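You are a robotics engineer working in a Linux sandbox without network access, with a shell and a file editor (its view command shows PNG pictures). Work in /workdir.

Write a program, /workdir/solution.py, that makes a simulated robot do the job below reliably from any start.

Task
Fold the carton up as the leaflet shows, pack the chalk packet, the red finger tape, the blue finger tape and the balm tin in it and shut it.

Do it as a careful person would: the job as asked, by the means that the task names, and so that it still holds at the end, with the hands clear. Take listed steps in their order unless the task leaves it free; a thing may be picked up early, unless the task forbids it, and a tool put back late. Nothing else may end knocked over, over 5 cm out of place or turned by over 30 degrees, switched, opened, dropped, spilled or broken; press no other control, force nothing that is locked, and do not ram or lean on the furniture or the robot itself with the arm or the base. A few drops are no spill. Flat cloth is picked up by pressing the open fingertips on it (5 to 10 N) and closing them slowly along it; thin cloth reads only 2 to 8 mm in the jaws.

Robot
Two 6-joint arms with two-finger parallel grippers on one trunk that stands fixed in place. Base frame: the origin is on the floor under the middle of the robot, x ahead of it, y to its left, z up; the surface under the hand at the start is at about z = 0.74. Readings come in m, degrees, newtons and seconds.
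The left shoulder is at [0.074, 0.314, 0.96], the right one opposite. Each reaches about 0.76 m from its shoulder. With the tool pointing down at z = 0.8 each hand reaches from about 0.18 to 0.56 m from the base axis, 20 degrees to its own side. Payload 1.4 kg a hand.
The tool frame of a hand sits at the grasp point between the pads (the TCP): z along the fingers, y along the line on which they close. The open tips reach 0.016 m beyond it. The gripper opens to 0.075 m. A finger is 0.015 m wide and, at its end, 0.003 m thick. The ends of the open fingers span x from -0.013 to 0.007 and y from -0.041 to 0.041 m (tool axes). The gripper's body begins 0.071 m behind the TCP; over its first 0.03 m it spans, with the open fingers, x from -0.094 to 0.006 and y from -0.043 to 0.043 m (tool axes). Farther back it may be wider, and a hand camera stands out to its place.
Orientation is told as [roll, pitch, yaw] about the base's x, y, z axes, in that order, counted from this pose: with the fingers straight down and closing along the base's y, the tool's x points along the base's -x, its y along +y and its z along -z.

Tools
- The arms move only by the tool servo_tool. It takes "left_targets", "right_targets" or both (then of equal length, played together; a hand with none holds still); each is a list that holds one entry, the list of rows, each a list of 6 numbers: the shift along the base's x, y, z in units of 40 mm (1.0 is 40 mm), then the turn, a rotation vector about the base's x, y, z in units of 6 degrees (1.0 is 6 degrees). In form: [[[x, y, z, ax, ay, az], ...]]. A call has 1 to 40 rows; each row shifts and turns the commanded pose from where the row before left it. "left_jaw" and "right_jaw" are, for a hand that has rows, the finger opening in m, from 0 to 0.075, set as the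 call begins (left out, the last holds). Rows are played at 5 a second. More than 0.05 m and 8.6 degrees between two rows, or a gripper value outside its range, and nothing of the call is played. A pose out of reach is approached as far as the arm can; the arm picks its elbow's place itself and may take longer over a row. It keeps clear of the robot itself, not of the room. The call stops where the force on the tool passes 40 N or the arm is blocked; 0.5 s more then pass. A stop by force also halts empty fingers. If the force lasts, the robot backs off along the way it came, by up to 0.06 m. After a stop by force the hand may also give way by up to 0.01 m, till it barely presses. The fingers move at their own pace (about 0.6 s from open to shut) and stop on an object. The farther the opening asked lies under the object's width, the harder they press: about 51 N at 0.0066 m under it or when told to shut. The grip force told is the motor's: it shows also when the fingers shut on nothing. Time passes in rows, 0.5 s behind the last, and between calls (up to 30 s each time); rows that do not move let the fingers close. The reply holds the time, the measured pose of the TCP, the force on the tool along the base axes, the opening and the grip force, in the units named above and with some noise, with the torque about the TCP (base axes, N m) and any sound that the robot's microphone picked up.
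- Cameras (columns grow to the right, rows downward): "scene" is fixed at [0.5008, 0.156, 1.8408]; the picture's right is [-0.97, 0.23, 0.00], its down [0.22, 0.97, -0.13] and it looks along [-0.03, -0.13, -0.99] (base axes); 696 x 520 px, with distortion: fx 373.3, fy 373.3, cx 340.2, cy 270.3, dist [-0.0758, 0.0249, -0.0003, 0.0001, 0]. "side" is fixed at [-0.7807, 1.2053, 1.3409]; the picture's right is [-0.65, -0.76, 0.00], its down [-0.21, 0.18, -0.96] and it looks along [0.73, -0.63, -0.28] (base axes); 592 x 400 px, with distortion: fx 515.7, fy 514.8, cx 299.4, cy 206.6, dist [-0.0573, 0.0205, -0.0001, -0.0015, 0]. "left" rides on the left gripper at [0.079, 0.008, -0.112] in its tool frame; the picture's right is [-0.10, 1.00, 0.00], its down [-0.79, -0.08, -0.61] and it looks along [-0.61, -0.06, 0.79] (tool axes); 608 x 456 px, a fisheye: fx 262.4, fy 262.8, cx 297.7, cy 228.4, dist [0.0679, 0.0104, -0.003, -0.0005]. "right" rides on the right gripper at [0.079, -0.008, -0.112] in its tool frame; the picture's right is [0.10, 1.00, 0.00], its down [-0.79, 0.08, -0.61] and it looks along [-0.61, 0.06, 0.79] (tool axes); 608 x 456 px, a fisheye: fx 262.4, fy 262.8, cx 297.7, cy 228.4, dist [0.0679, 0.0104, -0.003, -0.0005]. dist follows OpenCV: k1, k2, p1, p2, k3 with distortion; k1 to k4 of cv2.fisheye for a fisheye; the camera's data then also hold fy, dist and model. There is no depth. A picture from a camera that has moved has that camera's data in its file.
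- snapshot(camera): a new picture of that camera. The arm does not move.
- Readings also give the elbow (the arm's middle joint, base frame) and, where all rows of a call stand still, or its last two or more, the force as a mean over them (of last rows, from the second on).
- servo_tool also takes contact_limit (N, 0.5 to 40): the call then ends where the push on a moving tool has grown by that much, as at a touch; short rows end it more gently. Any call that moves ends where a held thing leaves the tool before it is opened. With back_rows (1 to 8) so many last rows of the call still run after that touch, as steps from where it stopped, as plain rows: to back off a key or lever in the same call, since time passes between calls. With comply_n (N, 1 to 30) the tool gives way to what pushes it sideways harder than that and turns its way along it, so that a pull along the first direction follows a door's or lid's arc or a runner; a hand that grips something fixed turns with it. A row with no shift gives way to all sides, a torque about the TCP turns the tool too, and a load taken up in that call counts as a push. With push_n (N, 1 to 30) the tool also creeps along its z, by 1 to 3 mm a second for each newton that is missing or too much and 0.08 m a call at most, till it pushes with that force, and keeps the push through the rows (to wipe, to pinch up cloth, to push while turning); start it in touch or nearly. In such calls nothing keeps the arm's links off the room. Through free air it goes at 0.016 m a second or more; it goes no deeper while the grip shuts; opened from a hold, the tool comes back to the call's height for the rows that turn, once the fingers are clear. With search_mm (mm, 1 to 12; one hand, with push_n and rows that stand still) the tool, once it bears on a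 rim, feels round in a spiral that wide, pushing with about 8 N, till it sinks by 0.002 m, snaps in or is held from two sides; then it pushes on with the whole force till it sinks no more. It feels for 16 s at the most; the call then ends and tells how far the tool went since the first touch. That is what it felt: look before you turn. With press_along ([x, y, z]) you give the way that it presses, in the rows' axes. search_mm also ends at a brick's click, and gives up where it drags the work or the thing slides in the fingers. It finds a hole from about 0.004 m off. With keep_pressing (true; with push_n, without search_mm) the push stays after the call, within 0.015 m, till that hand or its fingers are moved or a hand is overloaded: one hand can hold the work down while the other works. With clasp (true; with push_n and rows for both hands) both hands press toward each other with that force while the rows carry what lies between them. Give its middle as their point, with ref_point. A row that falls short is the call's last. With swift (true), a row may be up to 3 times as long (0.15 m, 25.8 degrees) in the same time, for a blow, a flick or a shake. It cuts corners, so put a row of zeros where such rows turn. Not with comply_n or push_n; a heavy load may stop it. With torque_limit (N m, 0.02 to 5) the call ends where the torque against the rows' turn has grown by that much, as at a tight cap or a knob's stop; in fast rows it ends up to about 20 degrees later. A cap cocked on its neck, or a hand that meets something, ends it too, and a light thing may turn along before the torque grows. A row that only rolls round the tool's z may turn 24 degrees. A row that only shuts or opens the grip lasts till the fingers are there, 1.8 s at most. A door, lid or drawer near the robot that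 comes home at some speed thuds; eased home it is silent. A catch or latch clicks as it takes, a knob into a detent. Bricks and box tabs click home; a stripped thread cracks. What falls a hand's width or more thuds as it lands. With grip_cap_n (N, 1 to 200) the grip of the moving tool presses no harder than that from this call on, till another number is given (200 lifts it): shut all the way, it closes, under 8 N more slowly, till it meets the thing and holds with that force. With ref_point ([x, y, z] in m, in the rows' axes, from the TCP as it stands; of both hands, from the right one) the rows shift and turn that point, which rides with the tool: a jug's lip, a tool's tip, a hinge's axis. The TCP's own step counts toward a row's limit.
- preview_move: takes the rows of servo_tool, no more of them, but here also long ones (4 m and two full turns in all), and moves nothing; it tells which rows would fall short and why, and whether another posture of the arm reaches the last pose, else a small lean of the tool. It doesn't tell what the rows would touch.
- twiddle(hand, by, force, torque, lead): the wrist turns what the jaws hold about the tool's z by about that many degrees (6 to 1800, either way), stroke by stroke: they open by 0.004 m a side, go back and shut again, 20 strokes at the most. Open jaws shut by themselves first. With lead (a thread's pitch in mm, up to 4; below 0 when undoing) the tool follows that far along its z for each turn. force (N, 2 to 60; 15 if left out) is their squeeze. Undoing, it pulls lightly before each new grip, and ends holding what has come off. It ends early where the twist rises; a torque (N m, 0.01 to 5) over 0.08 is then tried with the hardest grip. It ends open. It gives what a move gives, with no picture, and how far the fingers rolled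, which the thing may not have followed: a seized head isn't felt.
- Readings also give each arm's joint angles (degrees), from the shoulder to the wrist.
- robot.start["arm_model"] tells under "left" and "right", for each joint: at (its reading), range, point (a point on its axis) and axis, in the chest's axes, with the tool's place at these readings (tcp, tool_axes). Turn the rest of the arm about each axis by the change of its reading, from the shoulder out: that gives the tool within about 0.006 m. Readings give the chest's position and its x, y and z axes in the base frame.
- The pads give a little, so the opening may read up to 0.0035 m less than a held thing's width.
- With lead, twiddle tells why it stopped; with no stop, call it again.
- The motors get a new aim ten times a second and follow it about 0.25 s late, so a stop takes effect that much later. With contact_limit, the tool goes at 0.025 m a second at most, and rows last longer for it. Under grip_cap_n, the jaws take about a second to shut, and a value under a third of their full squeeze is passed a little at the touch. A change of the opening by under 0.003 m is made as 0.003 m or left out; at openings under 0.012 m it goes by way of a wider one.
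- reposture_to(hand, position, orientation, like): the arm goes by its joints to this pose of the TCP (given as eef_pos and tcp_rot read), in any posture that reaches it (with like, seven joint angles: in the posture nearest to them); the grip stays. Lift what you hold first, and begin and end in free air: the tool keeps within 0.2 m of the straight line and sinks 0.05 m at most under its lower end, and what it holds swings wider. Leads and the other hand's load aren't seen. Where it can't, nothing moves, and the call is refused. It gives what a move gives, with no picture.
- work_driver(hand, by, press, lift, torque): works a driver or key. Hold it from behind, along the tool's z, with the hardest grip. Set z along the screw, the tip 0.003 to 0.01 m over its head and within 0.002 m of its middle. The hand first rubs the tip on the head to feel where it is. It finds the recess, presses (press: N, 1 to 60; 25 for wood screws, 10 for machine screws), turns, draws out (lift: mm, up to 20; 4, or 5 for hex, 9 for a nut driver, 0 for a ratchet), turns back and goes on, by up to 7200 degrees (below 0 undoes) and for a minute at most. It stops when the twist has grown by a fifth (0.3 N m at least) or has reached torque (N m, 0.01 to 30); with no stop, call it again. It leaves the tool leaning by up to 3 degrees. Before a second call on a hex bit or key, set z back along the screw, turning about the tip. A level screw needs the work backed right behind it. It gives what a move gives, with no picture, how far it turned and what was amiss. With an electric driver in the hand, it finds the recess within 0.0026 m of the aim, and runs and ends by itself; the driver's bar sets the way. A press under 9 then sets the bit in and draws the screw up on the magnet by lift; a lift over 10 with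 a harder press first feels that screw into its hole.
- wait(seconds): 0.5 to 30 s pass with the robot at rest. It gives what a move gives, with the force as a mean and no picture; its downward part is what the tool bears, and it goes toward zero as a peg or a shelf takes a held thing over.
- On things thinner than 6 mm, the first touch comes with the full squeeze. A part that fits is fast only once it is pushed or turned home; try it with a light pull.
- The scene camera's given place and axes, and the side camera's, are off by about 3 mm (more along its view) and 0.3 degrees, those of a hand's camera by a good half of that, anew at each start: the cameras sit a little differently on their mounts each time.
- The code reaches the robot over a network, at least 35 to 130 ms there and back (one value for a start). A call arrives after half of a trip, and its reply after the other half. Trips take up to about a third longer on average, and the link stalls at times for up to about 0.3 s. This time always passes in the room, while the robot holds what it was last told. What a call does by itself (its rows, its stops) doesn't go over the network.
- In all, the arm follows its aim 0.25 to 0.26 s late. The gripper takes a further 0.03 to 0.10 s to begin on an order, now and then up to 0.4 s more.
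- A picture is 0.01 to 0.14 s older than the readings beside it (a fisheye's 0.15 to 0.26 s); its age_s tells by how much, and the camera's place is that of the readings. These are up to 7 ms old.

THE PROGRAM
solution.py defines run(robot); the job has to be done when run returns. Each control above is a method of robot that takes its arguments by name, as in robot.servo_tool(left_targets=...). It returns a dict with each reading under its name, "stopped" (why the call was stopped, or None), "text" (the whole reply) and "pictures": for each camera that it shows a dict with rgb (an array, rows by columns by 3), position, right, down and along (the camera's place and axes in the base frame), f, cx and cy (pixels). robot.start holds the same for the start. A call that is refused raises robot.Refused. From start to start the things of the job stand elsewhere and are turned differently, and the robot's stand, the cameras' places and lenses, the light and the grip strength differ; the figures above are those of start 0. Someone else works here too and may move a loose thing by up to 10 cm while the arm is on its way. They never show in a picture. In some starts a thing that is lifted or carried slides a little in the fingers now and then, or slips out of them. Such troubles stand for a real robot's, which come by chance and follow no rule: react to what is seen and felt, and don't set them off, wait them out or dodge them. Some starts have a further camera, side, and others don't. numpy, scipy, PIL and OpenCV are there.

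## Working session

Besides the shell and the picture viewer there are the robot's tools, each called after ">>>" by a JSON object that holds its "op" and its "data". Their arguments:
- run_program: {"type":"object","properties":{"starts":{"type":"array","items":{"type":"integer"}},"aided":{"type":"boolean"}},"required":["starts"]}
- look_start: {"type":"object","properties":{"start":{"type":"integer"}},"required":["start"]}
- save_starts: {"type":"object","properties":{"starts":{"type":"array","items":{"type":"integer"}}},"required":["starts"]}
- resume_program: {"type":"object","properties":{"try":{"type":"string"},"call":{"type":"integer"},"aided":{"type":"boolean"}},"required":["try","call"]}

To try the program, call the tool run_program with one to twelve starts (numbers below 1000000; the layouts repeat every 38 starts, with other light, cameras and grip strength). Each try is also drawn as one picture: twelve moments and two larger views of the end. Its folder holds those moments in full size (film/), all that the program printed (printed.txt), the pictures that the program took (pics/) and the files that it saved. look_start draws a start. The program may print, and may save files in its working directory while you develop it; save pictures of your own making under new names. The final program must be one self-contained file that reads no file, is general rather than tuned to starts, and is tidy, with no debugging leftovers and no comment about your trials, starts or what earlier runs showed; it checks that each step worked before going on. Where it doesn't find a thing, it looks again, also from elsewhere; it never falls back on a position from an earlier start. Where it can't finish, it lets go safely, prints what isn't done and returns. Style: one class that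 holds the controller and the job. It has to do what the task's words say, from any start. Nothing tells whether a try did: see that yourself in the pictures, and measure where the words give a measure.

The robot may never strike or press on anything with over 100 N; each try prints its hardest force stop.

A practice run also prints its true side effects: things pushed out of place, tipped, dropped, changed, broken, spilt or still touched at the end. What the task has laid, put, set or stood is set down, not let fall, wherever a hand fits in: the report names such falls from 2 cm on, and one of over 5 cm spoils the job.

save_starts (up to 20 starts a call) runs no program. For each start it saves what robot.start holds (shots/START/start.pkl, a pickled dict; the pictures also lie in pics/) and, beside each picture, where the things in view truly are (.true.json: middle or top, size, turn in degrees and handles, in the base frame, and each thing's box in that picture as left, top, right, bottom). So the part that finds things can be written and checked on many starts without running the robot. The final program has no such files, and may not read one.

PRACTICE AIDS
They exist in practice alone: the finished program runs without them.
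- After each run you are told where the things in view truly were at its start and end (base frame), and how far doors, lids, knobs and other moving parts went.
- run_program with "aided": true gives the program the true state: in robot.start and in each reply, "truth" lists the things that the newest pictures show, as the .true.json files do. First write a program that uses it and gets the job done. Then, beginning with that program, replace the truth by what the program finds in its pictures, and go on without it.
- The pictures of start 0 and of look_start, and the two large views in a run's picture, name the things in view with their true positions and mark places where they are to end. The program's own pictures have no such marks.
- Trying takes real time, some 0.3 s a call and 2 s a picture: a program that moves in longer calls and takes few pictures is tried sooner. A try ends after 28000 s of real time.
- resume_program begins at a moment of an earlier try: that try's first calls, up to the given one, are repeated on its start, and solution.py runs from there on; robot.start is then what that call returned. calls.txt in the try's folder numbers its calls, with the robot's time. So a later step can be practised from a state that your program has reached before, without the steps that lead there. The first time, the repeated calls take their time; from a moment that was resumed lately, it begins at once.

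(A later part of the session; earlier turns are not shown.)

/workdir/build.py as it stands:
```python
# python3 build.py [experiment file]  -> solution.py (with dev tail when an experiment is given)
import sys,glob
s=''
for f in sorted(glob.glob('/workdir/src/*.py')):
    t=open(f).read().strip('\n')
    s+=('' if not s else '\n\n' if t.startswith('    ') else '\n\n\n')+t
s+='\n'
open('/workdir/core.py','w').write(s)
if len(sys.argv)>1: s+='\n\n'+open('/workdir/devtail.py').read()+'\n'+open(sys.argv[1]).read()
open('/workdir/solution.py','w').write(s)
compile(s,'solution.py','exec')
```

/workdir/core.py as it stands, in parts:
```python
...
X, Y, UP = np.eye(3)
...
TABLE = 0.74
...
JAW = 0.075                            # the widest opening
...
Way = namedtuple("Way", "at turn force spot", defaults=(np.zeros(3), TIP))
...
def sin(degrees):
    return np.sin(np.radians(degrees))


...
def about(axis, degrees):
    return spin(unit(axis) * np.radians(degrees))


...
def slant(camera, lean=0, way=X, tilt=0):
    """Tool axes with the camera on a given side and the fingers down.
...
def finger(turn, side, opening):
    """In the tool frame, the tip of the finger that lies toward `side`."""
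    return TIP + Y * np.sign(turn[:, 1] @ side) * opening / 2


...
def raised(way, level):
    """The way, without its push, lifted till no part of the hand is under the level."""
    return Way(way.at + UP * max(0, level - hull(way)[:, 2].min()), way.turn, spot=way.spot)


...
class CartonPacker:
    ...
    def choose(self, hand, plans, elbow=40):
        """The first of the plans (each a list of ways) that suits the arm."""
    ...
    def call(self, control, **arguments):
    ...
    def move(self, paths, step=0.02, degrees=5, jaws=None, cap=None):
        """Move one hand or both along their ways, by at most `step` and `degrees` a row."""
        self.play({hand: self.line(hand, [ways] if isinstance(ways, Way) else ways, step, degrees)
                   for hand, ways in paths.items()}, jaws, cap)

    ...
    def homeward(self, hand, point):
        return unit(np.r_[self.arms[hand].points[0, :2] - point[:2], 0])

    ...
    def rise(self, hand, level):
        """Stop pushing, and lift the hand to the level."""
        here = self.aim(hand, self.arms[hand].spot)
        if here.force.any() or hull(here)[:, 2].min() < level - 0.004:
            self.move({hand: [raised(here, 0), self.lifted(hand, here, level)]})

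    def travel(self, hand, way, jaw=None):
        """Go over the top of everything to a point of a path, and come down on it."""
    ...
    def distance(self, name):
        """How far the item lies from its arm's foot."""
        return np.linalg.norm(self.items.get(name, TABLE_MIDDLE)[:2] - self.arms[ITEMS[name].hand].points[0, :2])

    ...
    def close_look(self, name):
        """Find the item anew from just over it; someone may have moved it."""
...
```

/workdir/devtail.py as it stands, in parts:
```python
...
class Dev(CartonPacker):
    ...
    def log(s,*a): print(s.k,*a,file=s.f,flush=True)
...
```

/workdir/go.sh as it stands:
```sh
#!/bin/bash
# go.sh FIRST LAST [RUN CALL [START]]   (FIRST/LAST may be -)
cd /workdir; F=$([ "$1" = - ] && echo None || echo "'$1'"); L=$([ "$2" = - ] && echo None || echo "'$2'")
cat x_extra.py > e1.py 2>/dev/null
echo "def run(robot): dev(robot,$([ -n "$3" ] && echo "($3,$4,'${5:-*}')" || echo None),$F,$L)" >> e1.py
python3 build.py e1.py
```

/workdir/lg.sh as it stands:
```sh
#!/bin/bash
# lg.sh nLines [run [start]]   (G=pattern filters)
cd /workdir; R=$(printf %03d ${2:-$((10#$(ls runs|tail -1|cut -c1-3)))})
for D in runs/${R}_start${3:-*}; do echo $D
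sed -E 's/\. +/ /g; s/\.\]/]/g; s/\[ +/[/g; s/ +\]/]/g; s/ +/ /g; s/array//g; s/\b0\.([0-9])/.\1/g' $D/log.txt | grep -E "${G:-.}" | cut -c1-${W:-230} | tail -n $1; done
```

```bash
cd /workdir; ./lg.sh 20; grep " l " runs/106_start57/moves.txt | cut -c1-110 | tail -24
```

```text
runs/106_start57
1528 item chal .88 [.736 .413 282] e=[-1 3] z=.752 tilt=0
1528 == start [.736, .405, .752] -78.0 0 d=.685
1537 [9.6, 1.1, 5.3]
1544 item chal .89 [.739 .412 280] e=[1 2] z=.752 tilt=0
1544 == a [.737, .405, .752] -78.0 0 d=.688
1545 [0 -.018 .016]
1553 [8.8, .6, 3.4]
1560 item chal .89 [.742 .408 280] e=[3 -3] z=.752 tilt=0
1560 == b [.738, .406, .752] -78.0 0 d=.691
1572 item chal .88 [.761 .378 300] e=[3 2] z=.752 tilt=0
1572 == c [.757, .371, .752] -60.0 0 d=.705
1572 #### end t=1678 real=45
1573 truth {'f': 53, 'rbe': 93, 'rw': 90, 'rs': 90, 'l': -1, 'bw': 35, 'lw': 94, 'rfe': 90, 'lbe': 88, 'fw': 89, 'wt': 89, 'iw': 90, 'ls': 90, 'lfe': 90}
1524 l [ -1. -11.  89.] err [-0.   3.7 -2. ] dr [0. 0. 0.] F [-0. -1. -1.] w 0.0 g 45.6
1526 l [-263. -326.   93.] err [-1.2  0.5  2.6] dr [ 0. -0.  0.] F [ 0. -0. -1.] w 74.5 g 0.0
1531 l [-340. -339.   57.] err [0.2 1.8 6.8] dr [ 0. -1.  0.] F [ 1. -0. -1.] w 0.0 g 45.6
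1533 l [-339. -339.   34.] err [-0.6  1.8  5. ] dr [ 0. -0.  0.] F [ 2.  0. -2.] w 0.0 g 45.5
1535 l [-346. -342.   36.] err [ 6.5  5.4 12.1] dr [ 1. -3.  0.] F [ -2.  -1. -10.] w 0.0 g 45.4
1537 l [-296. -336.   14.] err [-4.1  3.8 -9.6] dr [0. 0. 0.] F [-8. -2. -6.] w 0.0 g 45.3
1539 l [-299. -337.   55.] err [-1.1  4.8 -4.7] dr [1. 0. 0.] F [-2. -1.  2.] w 0.0 g 46.2
1542 l [-265. -333.   85.] err [ 0.9  5.  -4.8] dr [1. 0. 0.] F [-2. -1.  2.] w 74.5 g 0.0
1547 l [-330. -336.   92.] err [0.7 1.7 7.1] dr [ 0. -0. -1.] F [ 2. -0. -2.] w 35.7 g 0.1
1549 l [-330. -336.   41.] err [1.  1.8 8.5] dr [ 0. -1. -0.] F [ 2. -0. -2.] w 35.7 g 0.1
1551 l [-329. -336.   29.] err [-4.   0.9  5. ] dr [-0.  1. -0.] F [ 3. -0. -9.] w 35.7 g 1.9
1553 l [-302. -331.   31.] err [8.1 1.4 6.9] dr [ 0. -3. -0.] F [-4. -1. -7.] w 35.0 g 0.0
1555 l [-293. -331.   87.] err [-0.8  0.8 -7.1] dr [-0.  0. -0.] F [ 1.  0. -1.] w 35.7 g 0.1
1558 l [-264. -330.   83.] err [-2.7  2.5 -7.1] dr [-1.  0.  1.] F [-1. -0.  2.] w 74.5 g 0.0
1563 l [-333. -382.   58.] err [2.9 1.8 7.6] dr [-0. -1. -0.] F [ 2.  0. -2.] w 0.0 g 45.8
1565 l [-331. -382.   15.] err [1.3 1.2 9.4] dr [-0. -1. -0.] F [ 2.  0. -2.] w 0.0 g 45.6
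1567 l [-313. -314.   52.] err [-3.   5.6 -8.2] dr [0. 1. 1.] F [-1. -1.  1.] w 0.0 g 46.0
1570 l [-269. -325.   85.] err [-0.6  1.2 -4.6] dr [-0.  0. -0.] F [-1. -0.  1.] w 74.9 g 0.1
```

```bash
cd /workdir; cat > x_extra.py <<'EOF'
def _x(c):
    name='chalk packet'; hand='left'
    def see(tag):
        c.close_look(name); t=[t for t in c.truth if t['name']==name][0]; c.log('==',tag,t['centre'],t['yaw'],t['tilt'],'d=%.3f'%c.distance(name))
        place=c.items[name]; return place,c.homeward(hand,place)
    place,hw=see('start')
    def plans():
        for tilt in 36,40,44,48,54:
            for sg in 1,-1:
                turn=slant(sg*np.cross(UP,hw),0,-hw,tilt); op=.013/sin(tilt)
                top=np.r_[place[:2],TABLE+.024]+hw*.014
                yield [Way(top+hw*sl,turn,2*hw-6*UP,finger(turn,-hw,op)) for sl in(0,.03)]
    s,e=c.choose(hand,plans(),elbow=28); c.log(s.spot)
    c.travel(hand,Way(s.at+.008*UP,s.turn,spot=s.spot),2*abs(s.spot[1])); c.move({hand:s._replace(force=-6*UP)},step=.004); c.call('wait',seconds=.5); c.call('snapshot',camera=hand)
    c.move({hand:e},step=.005); c.call('wait',seconds=.5); c.call('snapshot',camera=hand); c.move({hand:[e._replace(force=0*UP),raised(e,TABLE+.06)]})
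    place,hw=see('b2')
    if c.distance(name)<.67: return
    t=np.cross(UP,hw); p=np.r_[place[:2],TABLE+.001]+hw*.006
    def plans():
        for lean in 44,48,52,55:
            turn=slant(hw,lean); turn=min((about(turn[:,2],r)@turn for r in(30,-30)),key=lambda R:(R@finger(R,-t,JAW))[2])
            yield [Way(p+t*a+hw*b,turn,spot=finger(turn,-t,JAW)) for a,b in((-.048,0),(-.036,0),(-.01,.022),(.02,.035))]
    ws=c.choose(hand,plans(),elbow=22)
    c.travel(hand,ws[0],JAW)
    for w in ws[1:]: c.move({hand:w},step=.005); c.call('wait',seconds=.5); c.call('snapshot',camera=hand)
    c.rise(hand,TABLE+.06)
    place,hw=see('d')
_f=_flat; _flat=lambda c:_f(c)+[('x',lambda:_x(c))]
EOF
./go.sh x x 99 1515 57
```

```text
(no output)
```

>>> {"op": "resume_program", "data": {"try": "runs/099_start57", "call": 1515, "aided": true}}

```text
start 57: the program ran to its end; ended at 1673 s after 58 calls; force stops 0; side effects: none; picture: runs/107_start57/film.png
truly, at the start (base frame, m): carton middle [0.522, 0.134, 0.741], turned 148.0 degrees; chalk packet middle [0.736, 0.405, 0.752], turned -78.0 degrees; carton inside top [0.521, 0.133, 0.743], turned 148.0 degrees; finger tape middle [0.445, 0.372, 0.75], turned -85.0 degrees; finger tape middle [0.502, -0.229, 0.75], turned -83.0 degrees; balm tin middle [0.742, -0.264, 0.75], turned 109.0 degrees; carton right lid wing middle [0.316, 0.016, 0.741], turned to 0.0 degrees (shut 90.0, open 0.0); carton right side middle [0.42, 0.199, 0.741], turned to 0.0 degrees (shut 90.0, open 0.0); carton right back ear middle [0.363, 0.109, 0.741], turned to 0.0 degrees (shut 90.0, open 0.0); carton lid flap middle [0.36, -0.123, 0.741], turned to 0.0 degrees (shut 90.0, open 0.0); carton lid middle [0.411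, -0.041, 0.741], turned to -0.0 degrees (shut 90.0, open 0.0); carton right front ear middle [0.477, 0.29, 0.741], turned to -0.0 degrees (shut 90.0, open 0.0); carton back wall middle [0.465, 0.044, 0.741], turned to -0.0 degrees (shut 90.0, open 0.0); carton front wall middle [0.579, 0.224, 0.741], turned to -0.0 degrees (shut 90.0, open 0.0); carton left lid wing middle [0.504, -0.103, 0.741], turned to 0.0 degrees (shut 90.0, open 0.0); carton wall top middle [0.594, 0.248, 0.741], turned to -0.0 degrees (shut 90.0, open 0.0)
truly, at the end (base frame, m): carton middle [0.411, 0.053, 0.741], turned -178.0 degrees; chalk packet middle [0.757, 0.373, 0.752], turned -53.0 degrees; carton inside top [0.411, 0.051, 0.743], turned -178.0 degrees; finger tape middle [0.444, 0.416, 0.75], turned -79.0 degrees; finger tape middle [0.506, -0.351, 0.75], turned -99.0 degrees; balm tin middle [0.742, -0.264, 0.75], turned 109.0 degrees; wrist wrap pack middle [0.82, 0.4, 0.79], turned -90.0 degrees; carton lid flap middle [0.421, -0.198, 0.874], turned to 53.0 degrees (shut 90.0, open 0.0); wrist wrap pack middle [0.82, 0.505, 0.79], turned -88.0 degrees; carton right lid wing middle [0.326, -0.129, 0.829], turned to 89.5 degrees (shut 90.0, open 0.0); wrist wrap pack middle [0.905, 0.4, 0.79], turned -89.0 degrees; carton lid middle [0.418, -0.133, 0.812], turned to -1.4 degrees (shut 90.0, open 0.0); wrist wrap pack middle [0.82, 0.61, 0.79], turned -93.0 degrees; wrist wrap pack middle [0.905, 0.505, 0.79], turned -87.0 degrees; carton left lid wing middle [0.509, -0.122, 0.829], turned to 94.3 degrees (shut 90.0, open 0.0); wrist wrap pack middle [0.905, 0.61, 0.79], turned -92.0 degrees
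truly, parts that move: carton right lid wing turns from 90 (shut) to 0 (open) degrees: 0 at the start, 0 to 89.5 on the way, 89.5 at the end; carton right side turns from 90 (shut) to 0 (open) degrees: 0 at the start, 0 to 90.1 on the way, 90.1 at the end; carton right back ear turns from 90 (shut) to 0 (open) degrees: 0 at the start, 0 to 92.6 on the way, 92.6 at the end; carton lid flap turns from 90 (shut) to 0 (open) degrees: 0 at the start, 0 to 53 on the way, 53 at the end; carton lid turns from 90 (shut) to 0 (open) degrees: -0 at the start, -1.4 to -0 on the way, -1.4 at the end; carton right front ear turns from 90 (shut) to 0 (open) degrees: -0 at the start, -0 to 89.6 on the way, 89.6 at the end; carton back wall turns from 90 (shut) to 0 (open) degrees: -0 at the start, -0 to 34.9 on the way, 34.9 at the end; carton front wall turns from 90 (shut) to 0 (open) degrees: -0 at the start, -0 to 89.4 on the way, 89.4 at the end
```

```bash
cd /workdir; ./lg.sh 10; grep " l " runs/107_start57/moves.txt | cut -c1-110 | tail -14; python3 - <<'EOF'
import cv2,glob,numpy as np
fs=sorted(glob.glob('runs/107_start57/p*le.png'))
ims=[cv2.resize(cv2.imread(f)[90:330,130:490],None,fx=1,fy=1) for f in fs][-8:]
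ims+=[ims[0]*0]*(-len(ims)%4)
cv2.imwrite('m1.png',np.vstack([np.hstack(ims[i:i+4]) for i in range(0,len(ims),4)]))
EOF
```

```text
runs/107_start57
1528 item chal .88 [.735 .413 282] e=[-2 3] z=.752 tilt=0
1528 == start [.736, .405, .752] -78.0 0 d=.684
1529 [0 -.011 .016]
1548 item chal .87 [.744 .41 284] e=[2 -2] z=.752 tilt=0
1548 == b2 [.741, .407, .752] -77.0 0 d=.693
1572 item chal .88 [.758 .379 308] e=[-0 1] z=.752 tilt=0
1572 == d [.757, .373, .752] -53.0 0 d=.702
1572 #### end t=1672 real=59
1573 truth {'f': 53, 'rbe': 93, 'rw': 90, 'rs': 90, 'l': -1, 'bw': 35, 'lw': 94, 'rfe': 90, 'lbe': 88, 'fw': 89, 'wt': 89, 'iw': 90, 'ls': 90, 'lfe': 90}
1526 l [-263. -326.   93.] err [-1.6  0.7  3.2] dr [ 0. -0.  0.] F [ 1.  0. -1.] w 74.5 g 0.1
1531 l [-328. -337.   87.] err [-0.4  0.7  6.8] dr [ 1. -0. -1.] F [ 1. -0. -1.] w 22.0 g 0.0
1533 l [-330. -337.   41.] err [1.9 1.2 8.6] dr [ 0. -1. -0.] F [ 1. -0. -2.] w 22.0 g 0.2
1535 l [-327. -338.   28.] err [-1.2  1.5  3.9] dr [-1. -0. -0.] F [ 2. -0. -9.] w 22.4 g 1.3
1539 l [-301. -333.   21.] err [ 2.3  1.  -3.1] dr [-1. -1. -0.] F [-3. -0. -7.] w 21.7 g 0.1
1543 l [-297. -332.   84.] err [-1.6 -1.  -6.9] dr [-1.  0. -0.] F [ 0.  0. -1.] w 22.0 g 0.0
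1546 l [-259. -330.   85.] err [-3.5  1.6 -4.8] dr [-1.  0.  1.] F [-1. -0.  1.] w 74.9 g 0.1
1551 l [-339. -382.   57.] err [-1.2  0.8  5.6] dr [ 1. -0. -1.] F [-0. -0. -0.] w 74.9 g 0.0
1553 l [-337. -381.    6.] err [-2.9 -0.2  4.9] dr [-0.  0. -0.] F [ 1.  0. -2.] w 74.9 g 0.1
1555 l [-341. -373.    8.] err [-0.4  3.5  7.3] dr [-0. -0.  0.] F [ 1. -0. -1.] w 74.9 g 0.0
1559 l [-330. -354.    9.] err [ 7.  13.3  8.1] dr [ 1. -2.  1.] F [-2. -2.  1.] w 74.9 g 0.1
1563 l [-319. -314.    8.] err [6.4 4.8 7.2] dr [ 1. -2.  0.] F [-1. -1. -0.] w 74.9 g 0.2
1567 l [-310. -314.   54.] err [-2.4  3.6 -7.5] dr [0. 1. 0.] F [-1. -1.  1.] w 74.9 g 0.0
1570 l [-271. -324.   84.] err [-0.6 -1.5 -5.7] dr [-1.  0.  0.] F [-1.  0.  1.] w 74.9 g 0.0
```

View /workdir/m1.png

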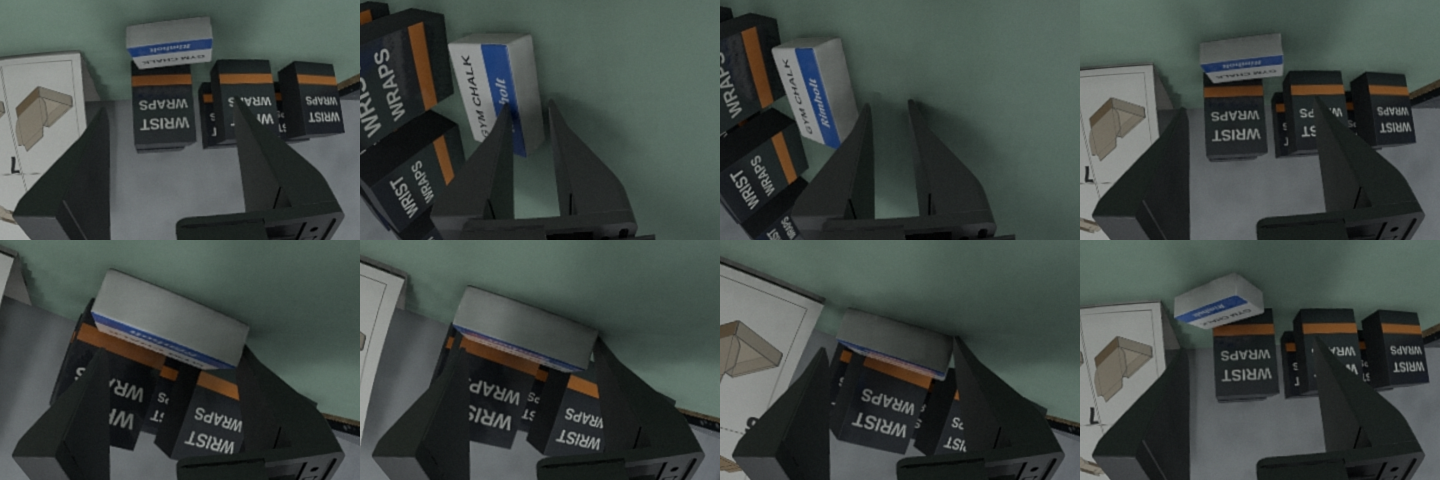

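```bash
cd /workdir && : > x_extra.py && wc -l src/*.py && cat go.sh
```

```text
  129 src/a_head.py
  280 src/a_shape.py
   54 src/b_class.py
  277 src/c_arm.py
  217 src/d_see.py
  164 src/e_about.py
  389 src/f_fold.py
  214 src/g_pack.py
   85 src/h_shut.py
 1809 total
#!/bin/bash
# go.sh FIRST LAST [RUN CALL [START]]   (FIRST/LAST may be -)
cd /workdir; F=$([ "$1" = - ] && echo None || echo "'$1'"); L=$([ "$2" = - ] && echo None || echo "'$2'")
cat x_extra.py > e1.py 2>/dev/null
echo "def run(robot): dev(robot,$([ -n "$3" ] && echo "($3,$4,'${5:-*}')" || echo None),$F,$L)" >> e1.py
python3 build.py e1.py
```

```bash
cd /workdir && cat src/a_head.py src/b_class.py
```

```text
"""Folds a flat mailer carton, packs four small things into it and shuts it."""
import re
from collections import namedtuple
from itertools import product
from types import SimpleNamespace

import cv2
import numpy as np
from scipy.optimize import least_squares
from scipy.spatial.transform import Rotation

HANDS = {"left": 1, "right": -1}       # and the sign of y on their side
X, Y, UP = np.eye(3)
DEGREE = np.pi / 180
TABLE = 0.74
TABLE_MIDDLE = np.array([0.5, 0.05])   # of the part that is searched
TABLE_GRID = np.stack(np.meshgrid(np.arange(0.1, 1, 0.005), np.arange(-0.75, 0.75, 0.005), TABLE,
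                                  indexing="ij"), -1)[:, :, 0]
HOME = np.array([0.29, 0.34, 0.88])    # where the left hand waits; the right one opposite
TIP = np.array([0, 0, 0.016])          # the fingertips, in the tool frame
JAW = 0.075                            # the widest opening
DOWN = np.diag([-1.0, 1.0, -1.0])      # the tool's axes at roll = pitch = yaw = 0

# The arms: which of the told joints move, and how these give way.
JOINTS = [0, 1, 3, 4, 5, 6]
STIFFNESS = np.array([80.0, 80, 80, 10, 10, 10])               # N m / rad
FRICTION = np.radians([0.33, 1.15, 0.95, 0.9, 0.75, 0.62])       # lag behind the command
FLEX = np.radians([0.12, 0.08, 0.15, 0.55, 0.55, 0.55])        # unread bend per N m
TRUE_POSTURE = np.radians([0, 35, 85, 60, 90, 0])              # where the read TCP is right, whatever the joints' zeros
STRAIGHT_ELBOW = np.radians(18)                                # the arm shakes when it is straighter
GRIPPER_CORNERS = np.array([[-0.044, 0.075, -0.09], [-0.044, -0.075, -0.09], [0.1, 0, -0.12]])
HULL = np.array([[x, y * sign, z] for sign in (1, -1) for x, y, z in (
    (0, 0.041, 0.016), (-0.094, 0.043, -0.071), (-0.044, 0.062, -0.09), (0.1, 0.018, -0.12), (-0.044, 0.04, -0.24))])
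CHEST_FRONT, CHEST_MARGIN = 0.15, 0.01
LINK_MASS = np.array([1.3, 1.0, 0.45, 0.4, 0.7])
# Likely size of an arm's errors: joint zeros, sag, shift and tilt against the scene camera, link lengths, camera mount.
ARM_ERROR = np.r_[np.radians([0.8, 0.8, 0.8, 3, 2, 3]), np.radians([0.1, 0.2, 0.5, 0.5]), [0.007, 0.007, 0.004],
                  np.radians([0.4] * 2), [0.006] * 2, [0.0015] * 3]

SIGHTS = 24                            # views from which these are learnt
UNEXPLAINED = np.repeat([0.0008, 0.2 * DEGREE], 3)             # what is left of them in a view
FAIR_FIT = 0.46                        # the least share of the carton's rims that a view must bear out

# A point of a path: the tool's `spot` is `at` a place, the tool has the axes `turn`
# and pushes there with `force`.
Way = namedtuple("Way", "at turn force spot", defaults=(np.zeros(3), TIP))


class Fault(Exception):
    """A step did not go as planned."""


class Stopped(Fault):
    """The robot has stopped a move."""


class OutOfReach(Fault):
    """The work would have to lie farther ahead by `shift`, or nearer if that is negative."""

    def __init__(self, hand, shift):
        super().__init__(f"the work is too {'near' if shift > 0 else 'far'} for the {hand} hand")
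        self.shift = shift


def sin(degrees):
    return np.sin(np.radians(degrees))


def cos(degrees):
    return np.cos(np.radians(degrees))


def unit(vector):
    return np.asarray(vector, float) / np.linalg.norm(vector)


def wrap(degrees):
    return (degrees + 180) % 360 - 180


def spin(vector):
    """The rotation matrix of a rotation vector."""
    return Rotation.from_rotvec(vector).as_matrix()


def about(axis, degrees):
    return spin(unit(axis) * np.radians(degrees))


def between(a, b):
    """The rotation vector that turns the axes a into the axes b."""
    return Rotation.from_matrix(b @ a.T).as_rotvec()


def square(matrix):
    """The nearest rotation matrix."""
    u, _, v = np.linalg.svd(matrix)
    return u @ v


def slant(camera, lean=0, way=X, tilt=0):
    """Tool axes with the camera on a given side and the fingers down.

    The fingers then swing toward `way` by `tilt`, and away from the camera's side by `lean`.
    """
    z = unit(way * sin(tilt) - UP * cos(tilt))
    x = unit(camera - z * (z @ camera))
    return about(np.cross(UP, camera), lean) @ np.stack([x, np.cross(z, x), z], 1)


def finger(turn, side, opening):
    """In the tool frame, the tip of the finger that lies toward `side`."""
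    return TIP + Y * np.sign(turn[:, 1] @ side) * opening / 2


def hull(way):
    """The outermost points of the hand."""
    return way.at + (HULL - way.spot) @ way.turn.T


def raised(way, level):
    """The way, without its push, lifted till no part of the hand is under the level."""
    return Way(way.at + UP * max(0, level - hull(way)[:, 2].min()), way.turn, spot=way.spot)


def rising(out, angle):
    """The direction of card that lay along `out` and is folded up by the angle."""
    return out * cos(angle) + UP * sin(angle)

class CartonPacker:
    """The controller and the job."""

    def __init__(self, robot):
        self.robot, self.now = robot, robot.start
        self.arms = {hand: self.make_arm(hand) for hand in HANDS}
        self.lost = set()                       # hands whose commanded pose the robot has changed by itself
        self.clicks = 0
        self.table_colour = {camera: table_colour(develop(robot.start["pictures"][camera])) for camera in ("scene", *HANDS)}
        self.edge = self.wall = -np.inf         # x of the table's near edge, y of the wall on the right
        self.leaflet = np.zeros((0, 3))         # the part of the table that it covers
        self.foot = np.inf                      # the least x of that part
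        self.place = None                       # of the carton: x, y, heading
        self.folds = dict.fromkeys(PARTS, 0.0)
        self.items = {}                         # name: place
        for hand in HANDS:
            self.arms[hand].bias = self.chain(hand, TRUE_POSTURE)[2][:3]
            self.take_over(hand)

    def steps(self):
        return [("finding the carton and the things", self.get_bearings),
                ("making room", self.make_room),
                ("folding the sides up", self.fold_sides),
                ("folding the ears in", self.fold_ears),
                ("folding the front wall up and rolling it in", self.fold_front),
                ("creasing the lid's wings and flap", self.crease_lid),
                ("folding the back wall up", self.fold_back),
                ("packing", self.pack),
                ("shutting the lid", self.shut)]

    def work(self):
        """Do the steps in order, and leave the hands clear whatever comes of them."""
        steps = self.steps()
        for number, (_, step) in enumerate(steps):
            try:
                step()
            except Exception as trouble:
                print(f"Gave up: {trouble}. Not done:", "; ".join(name for name, _ in steps[number:]))
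                break
        self.recover()

    def persist(self, failure, look, done, act, tries=4):
        """Look, and act till a look shows that it is done; `act` gets the number of its try."""
        for attempt in range(tries + 1):
            try:
                look()
                if done():
                    return
                if attempt < tries:
                    act(attempt)
            except Fault as fault:
                print("Trying again:", fault)
                self.recover()
        raise Fault(failure)
```

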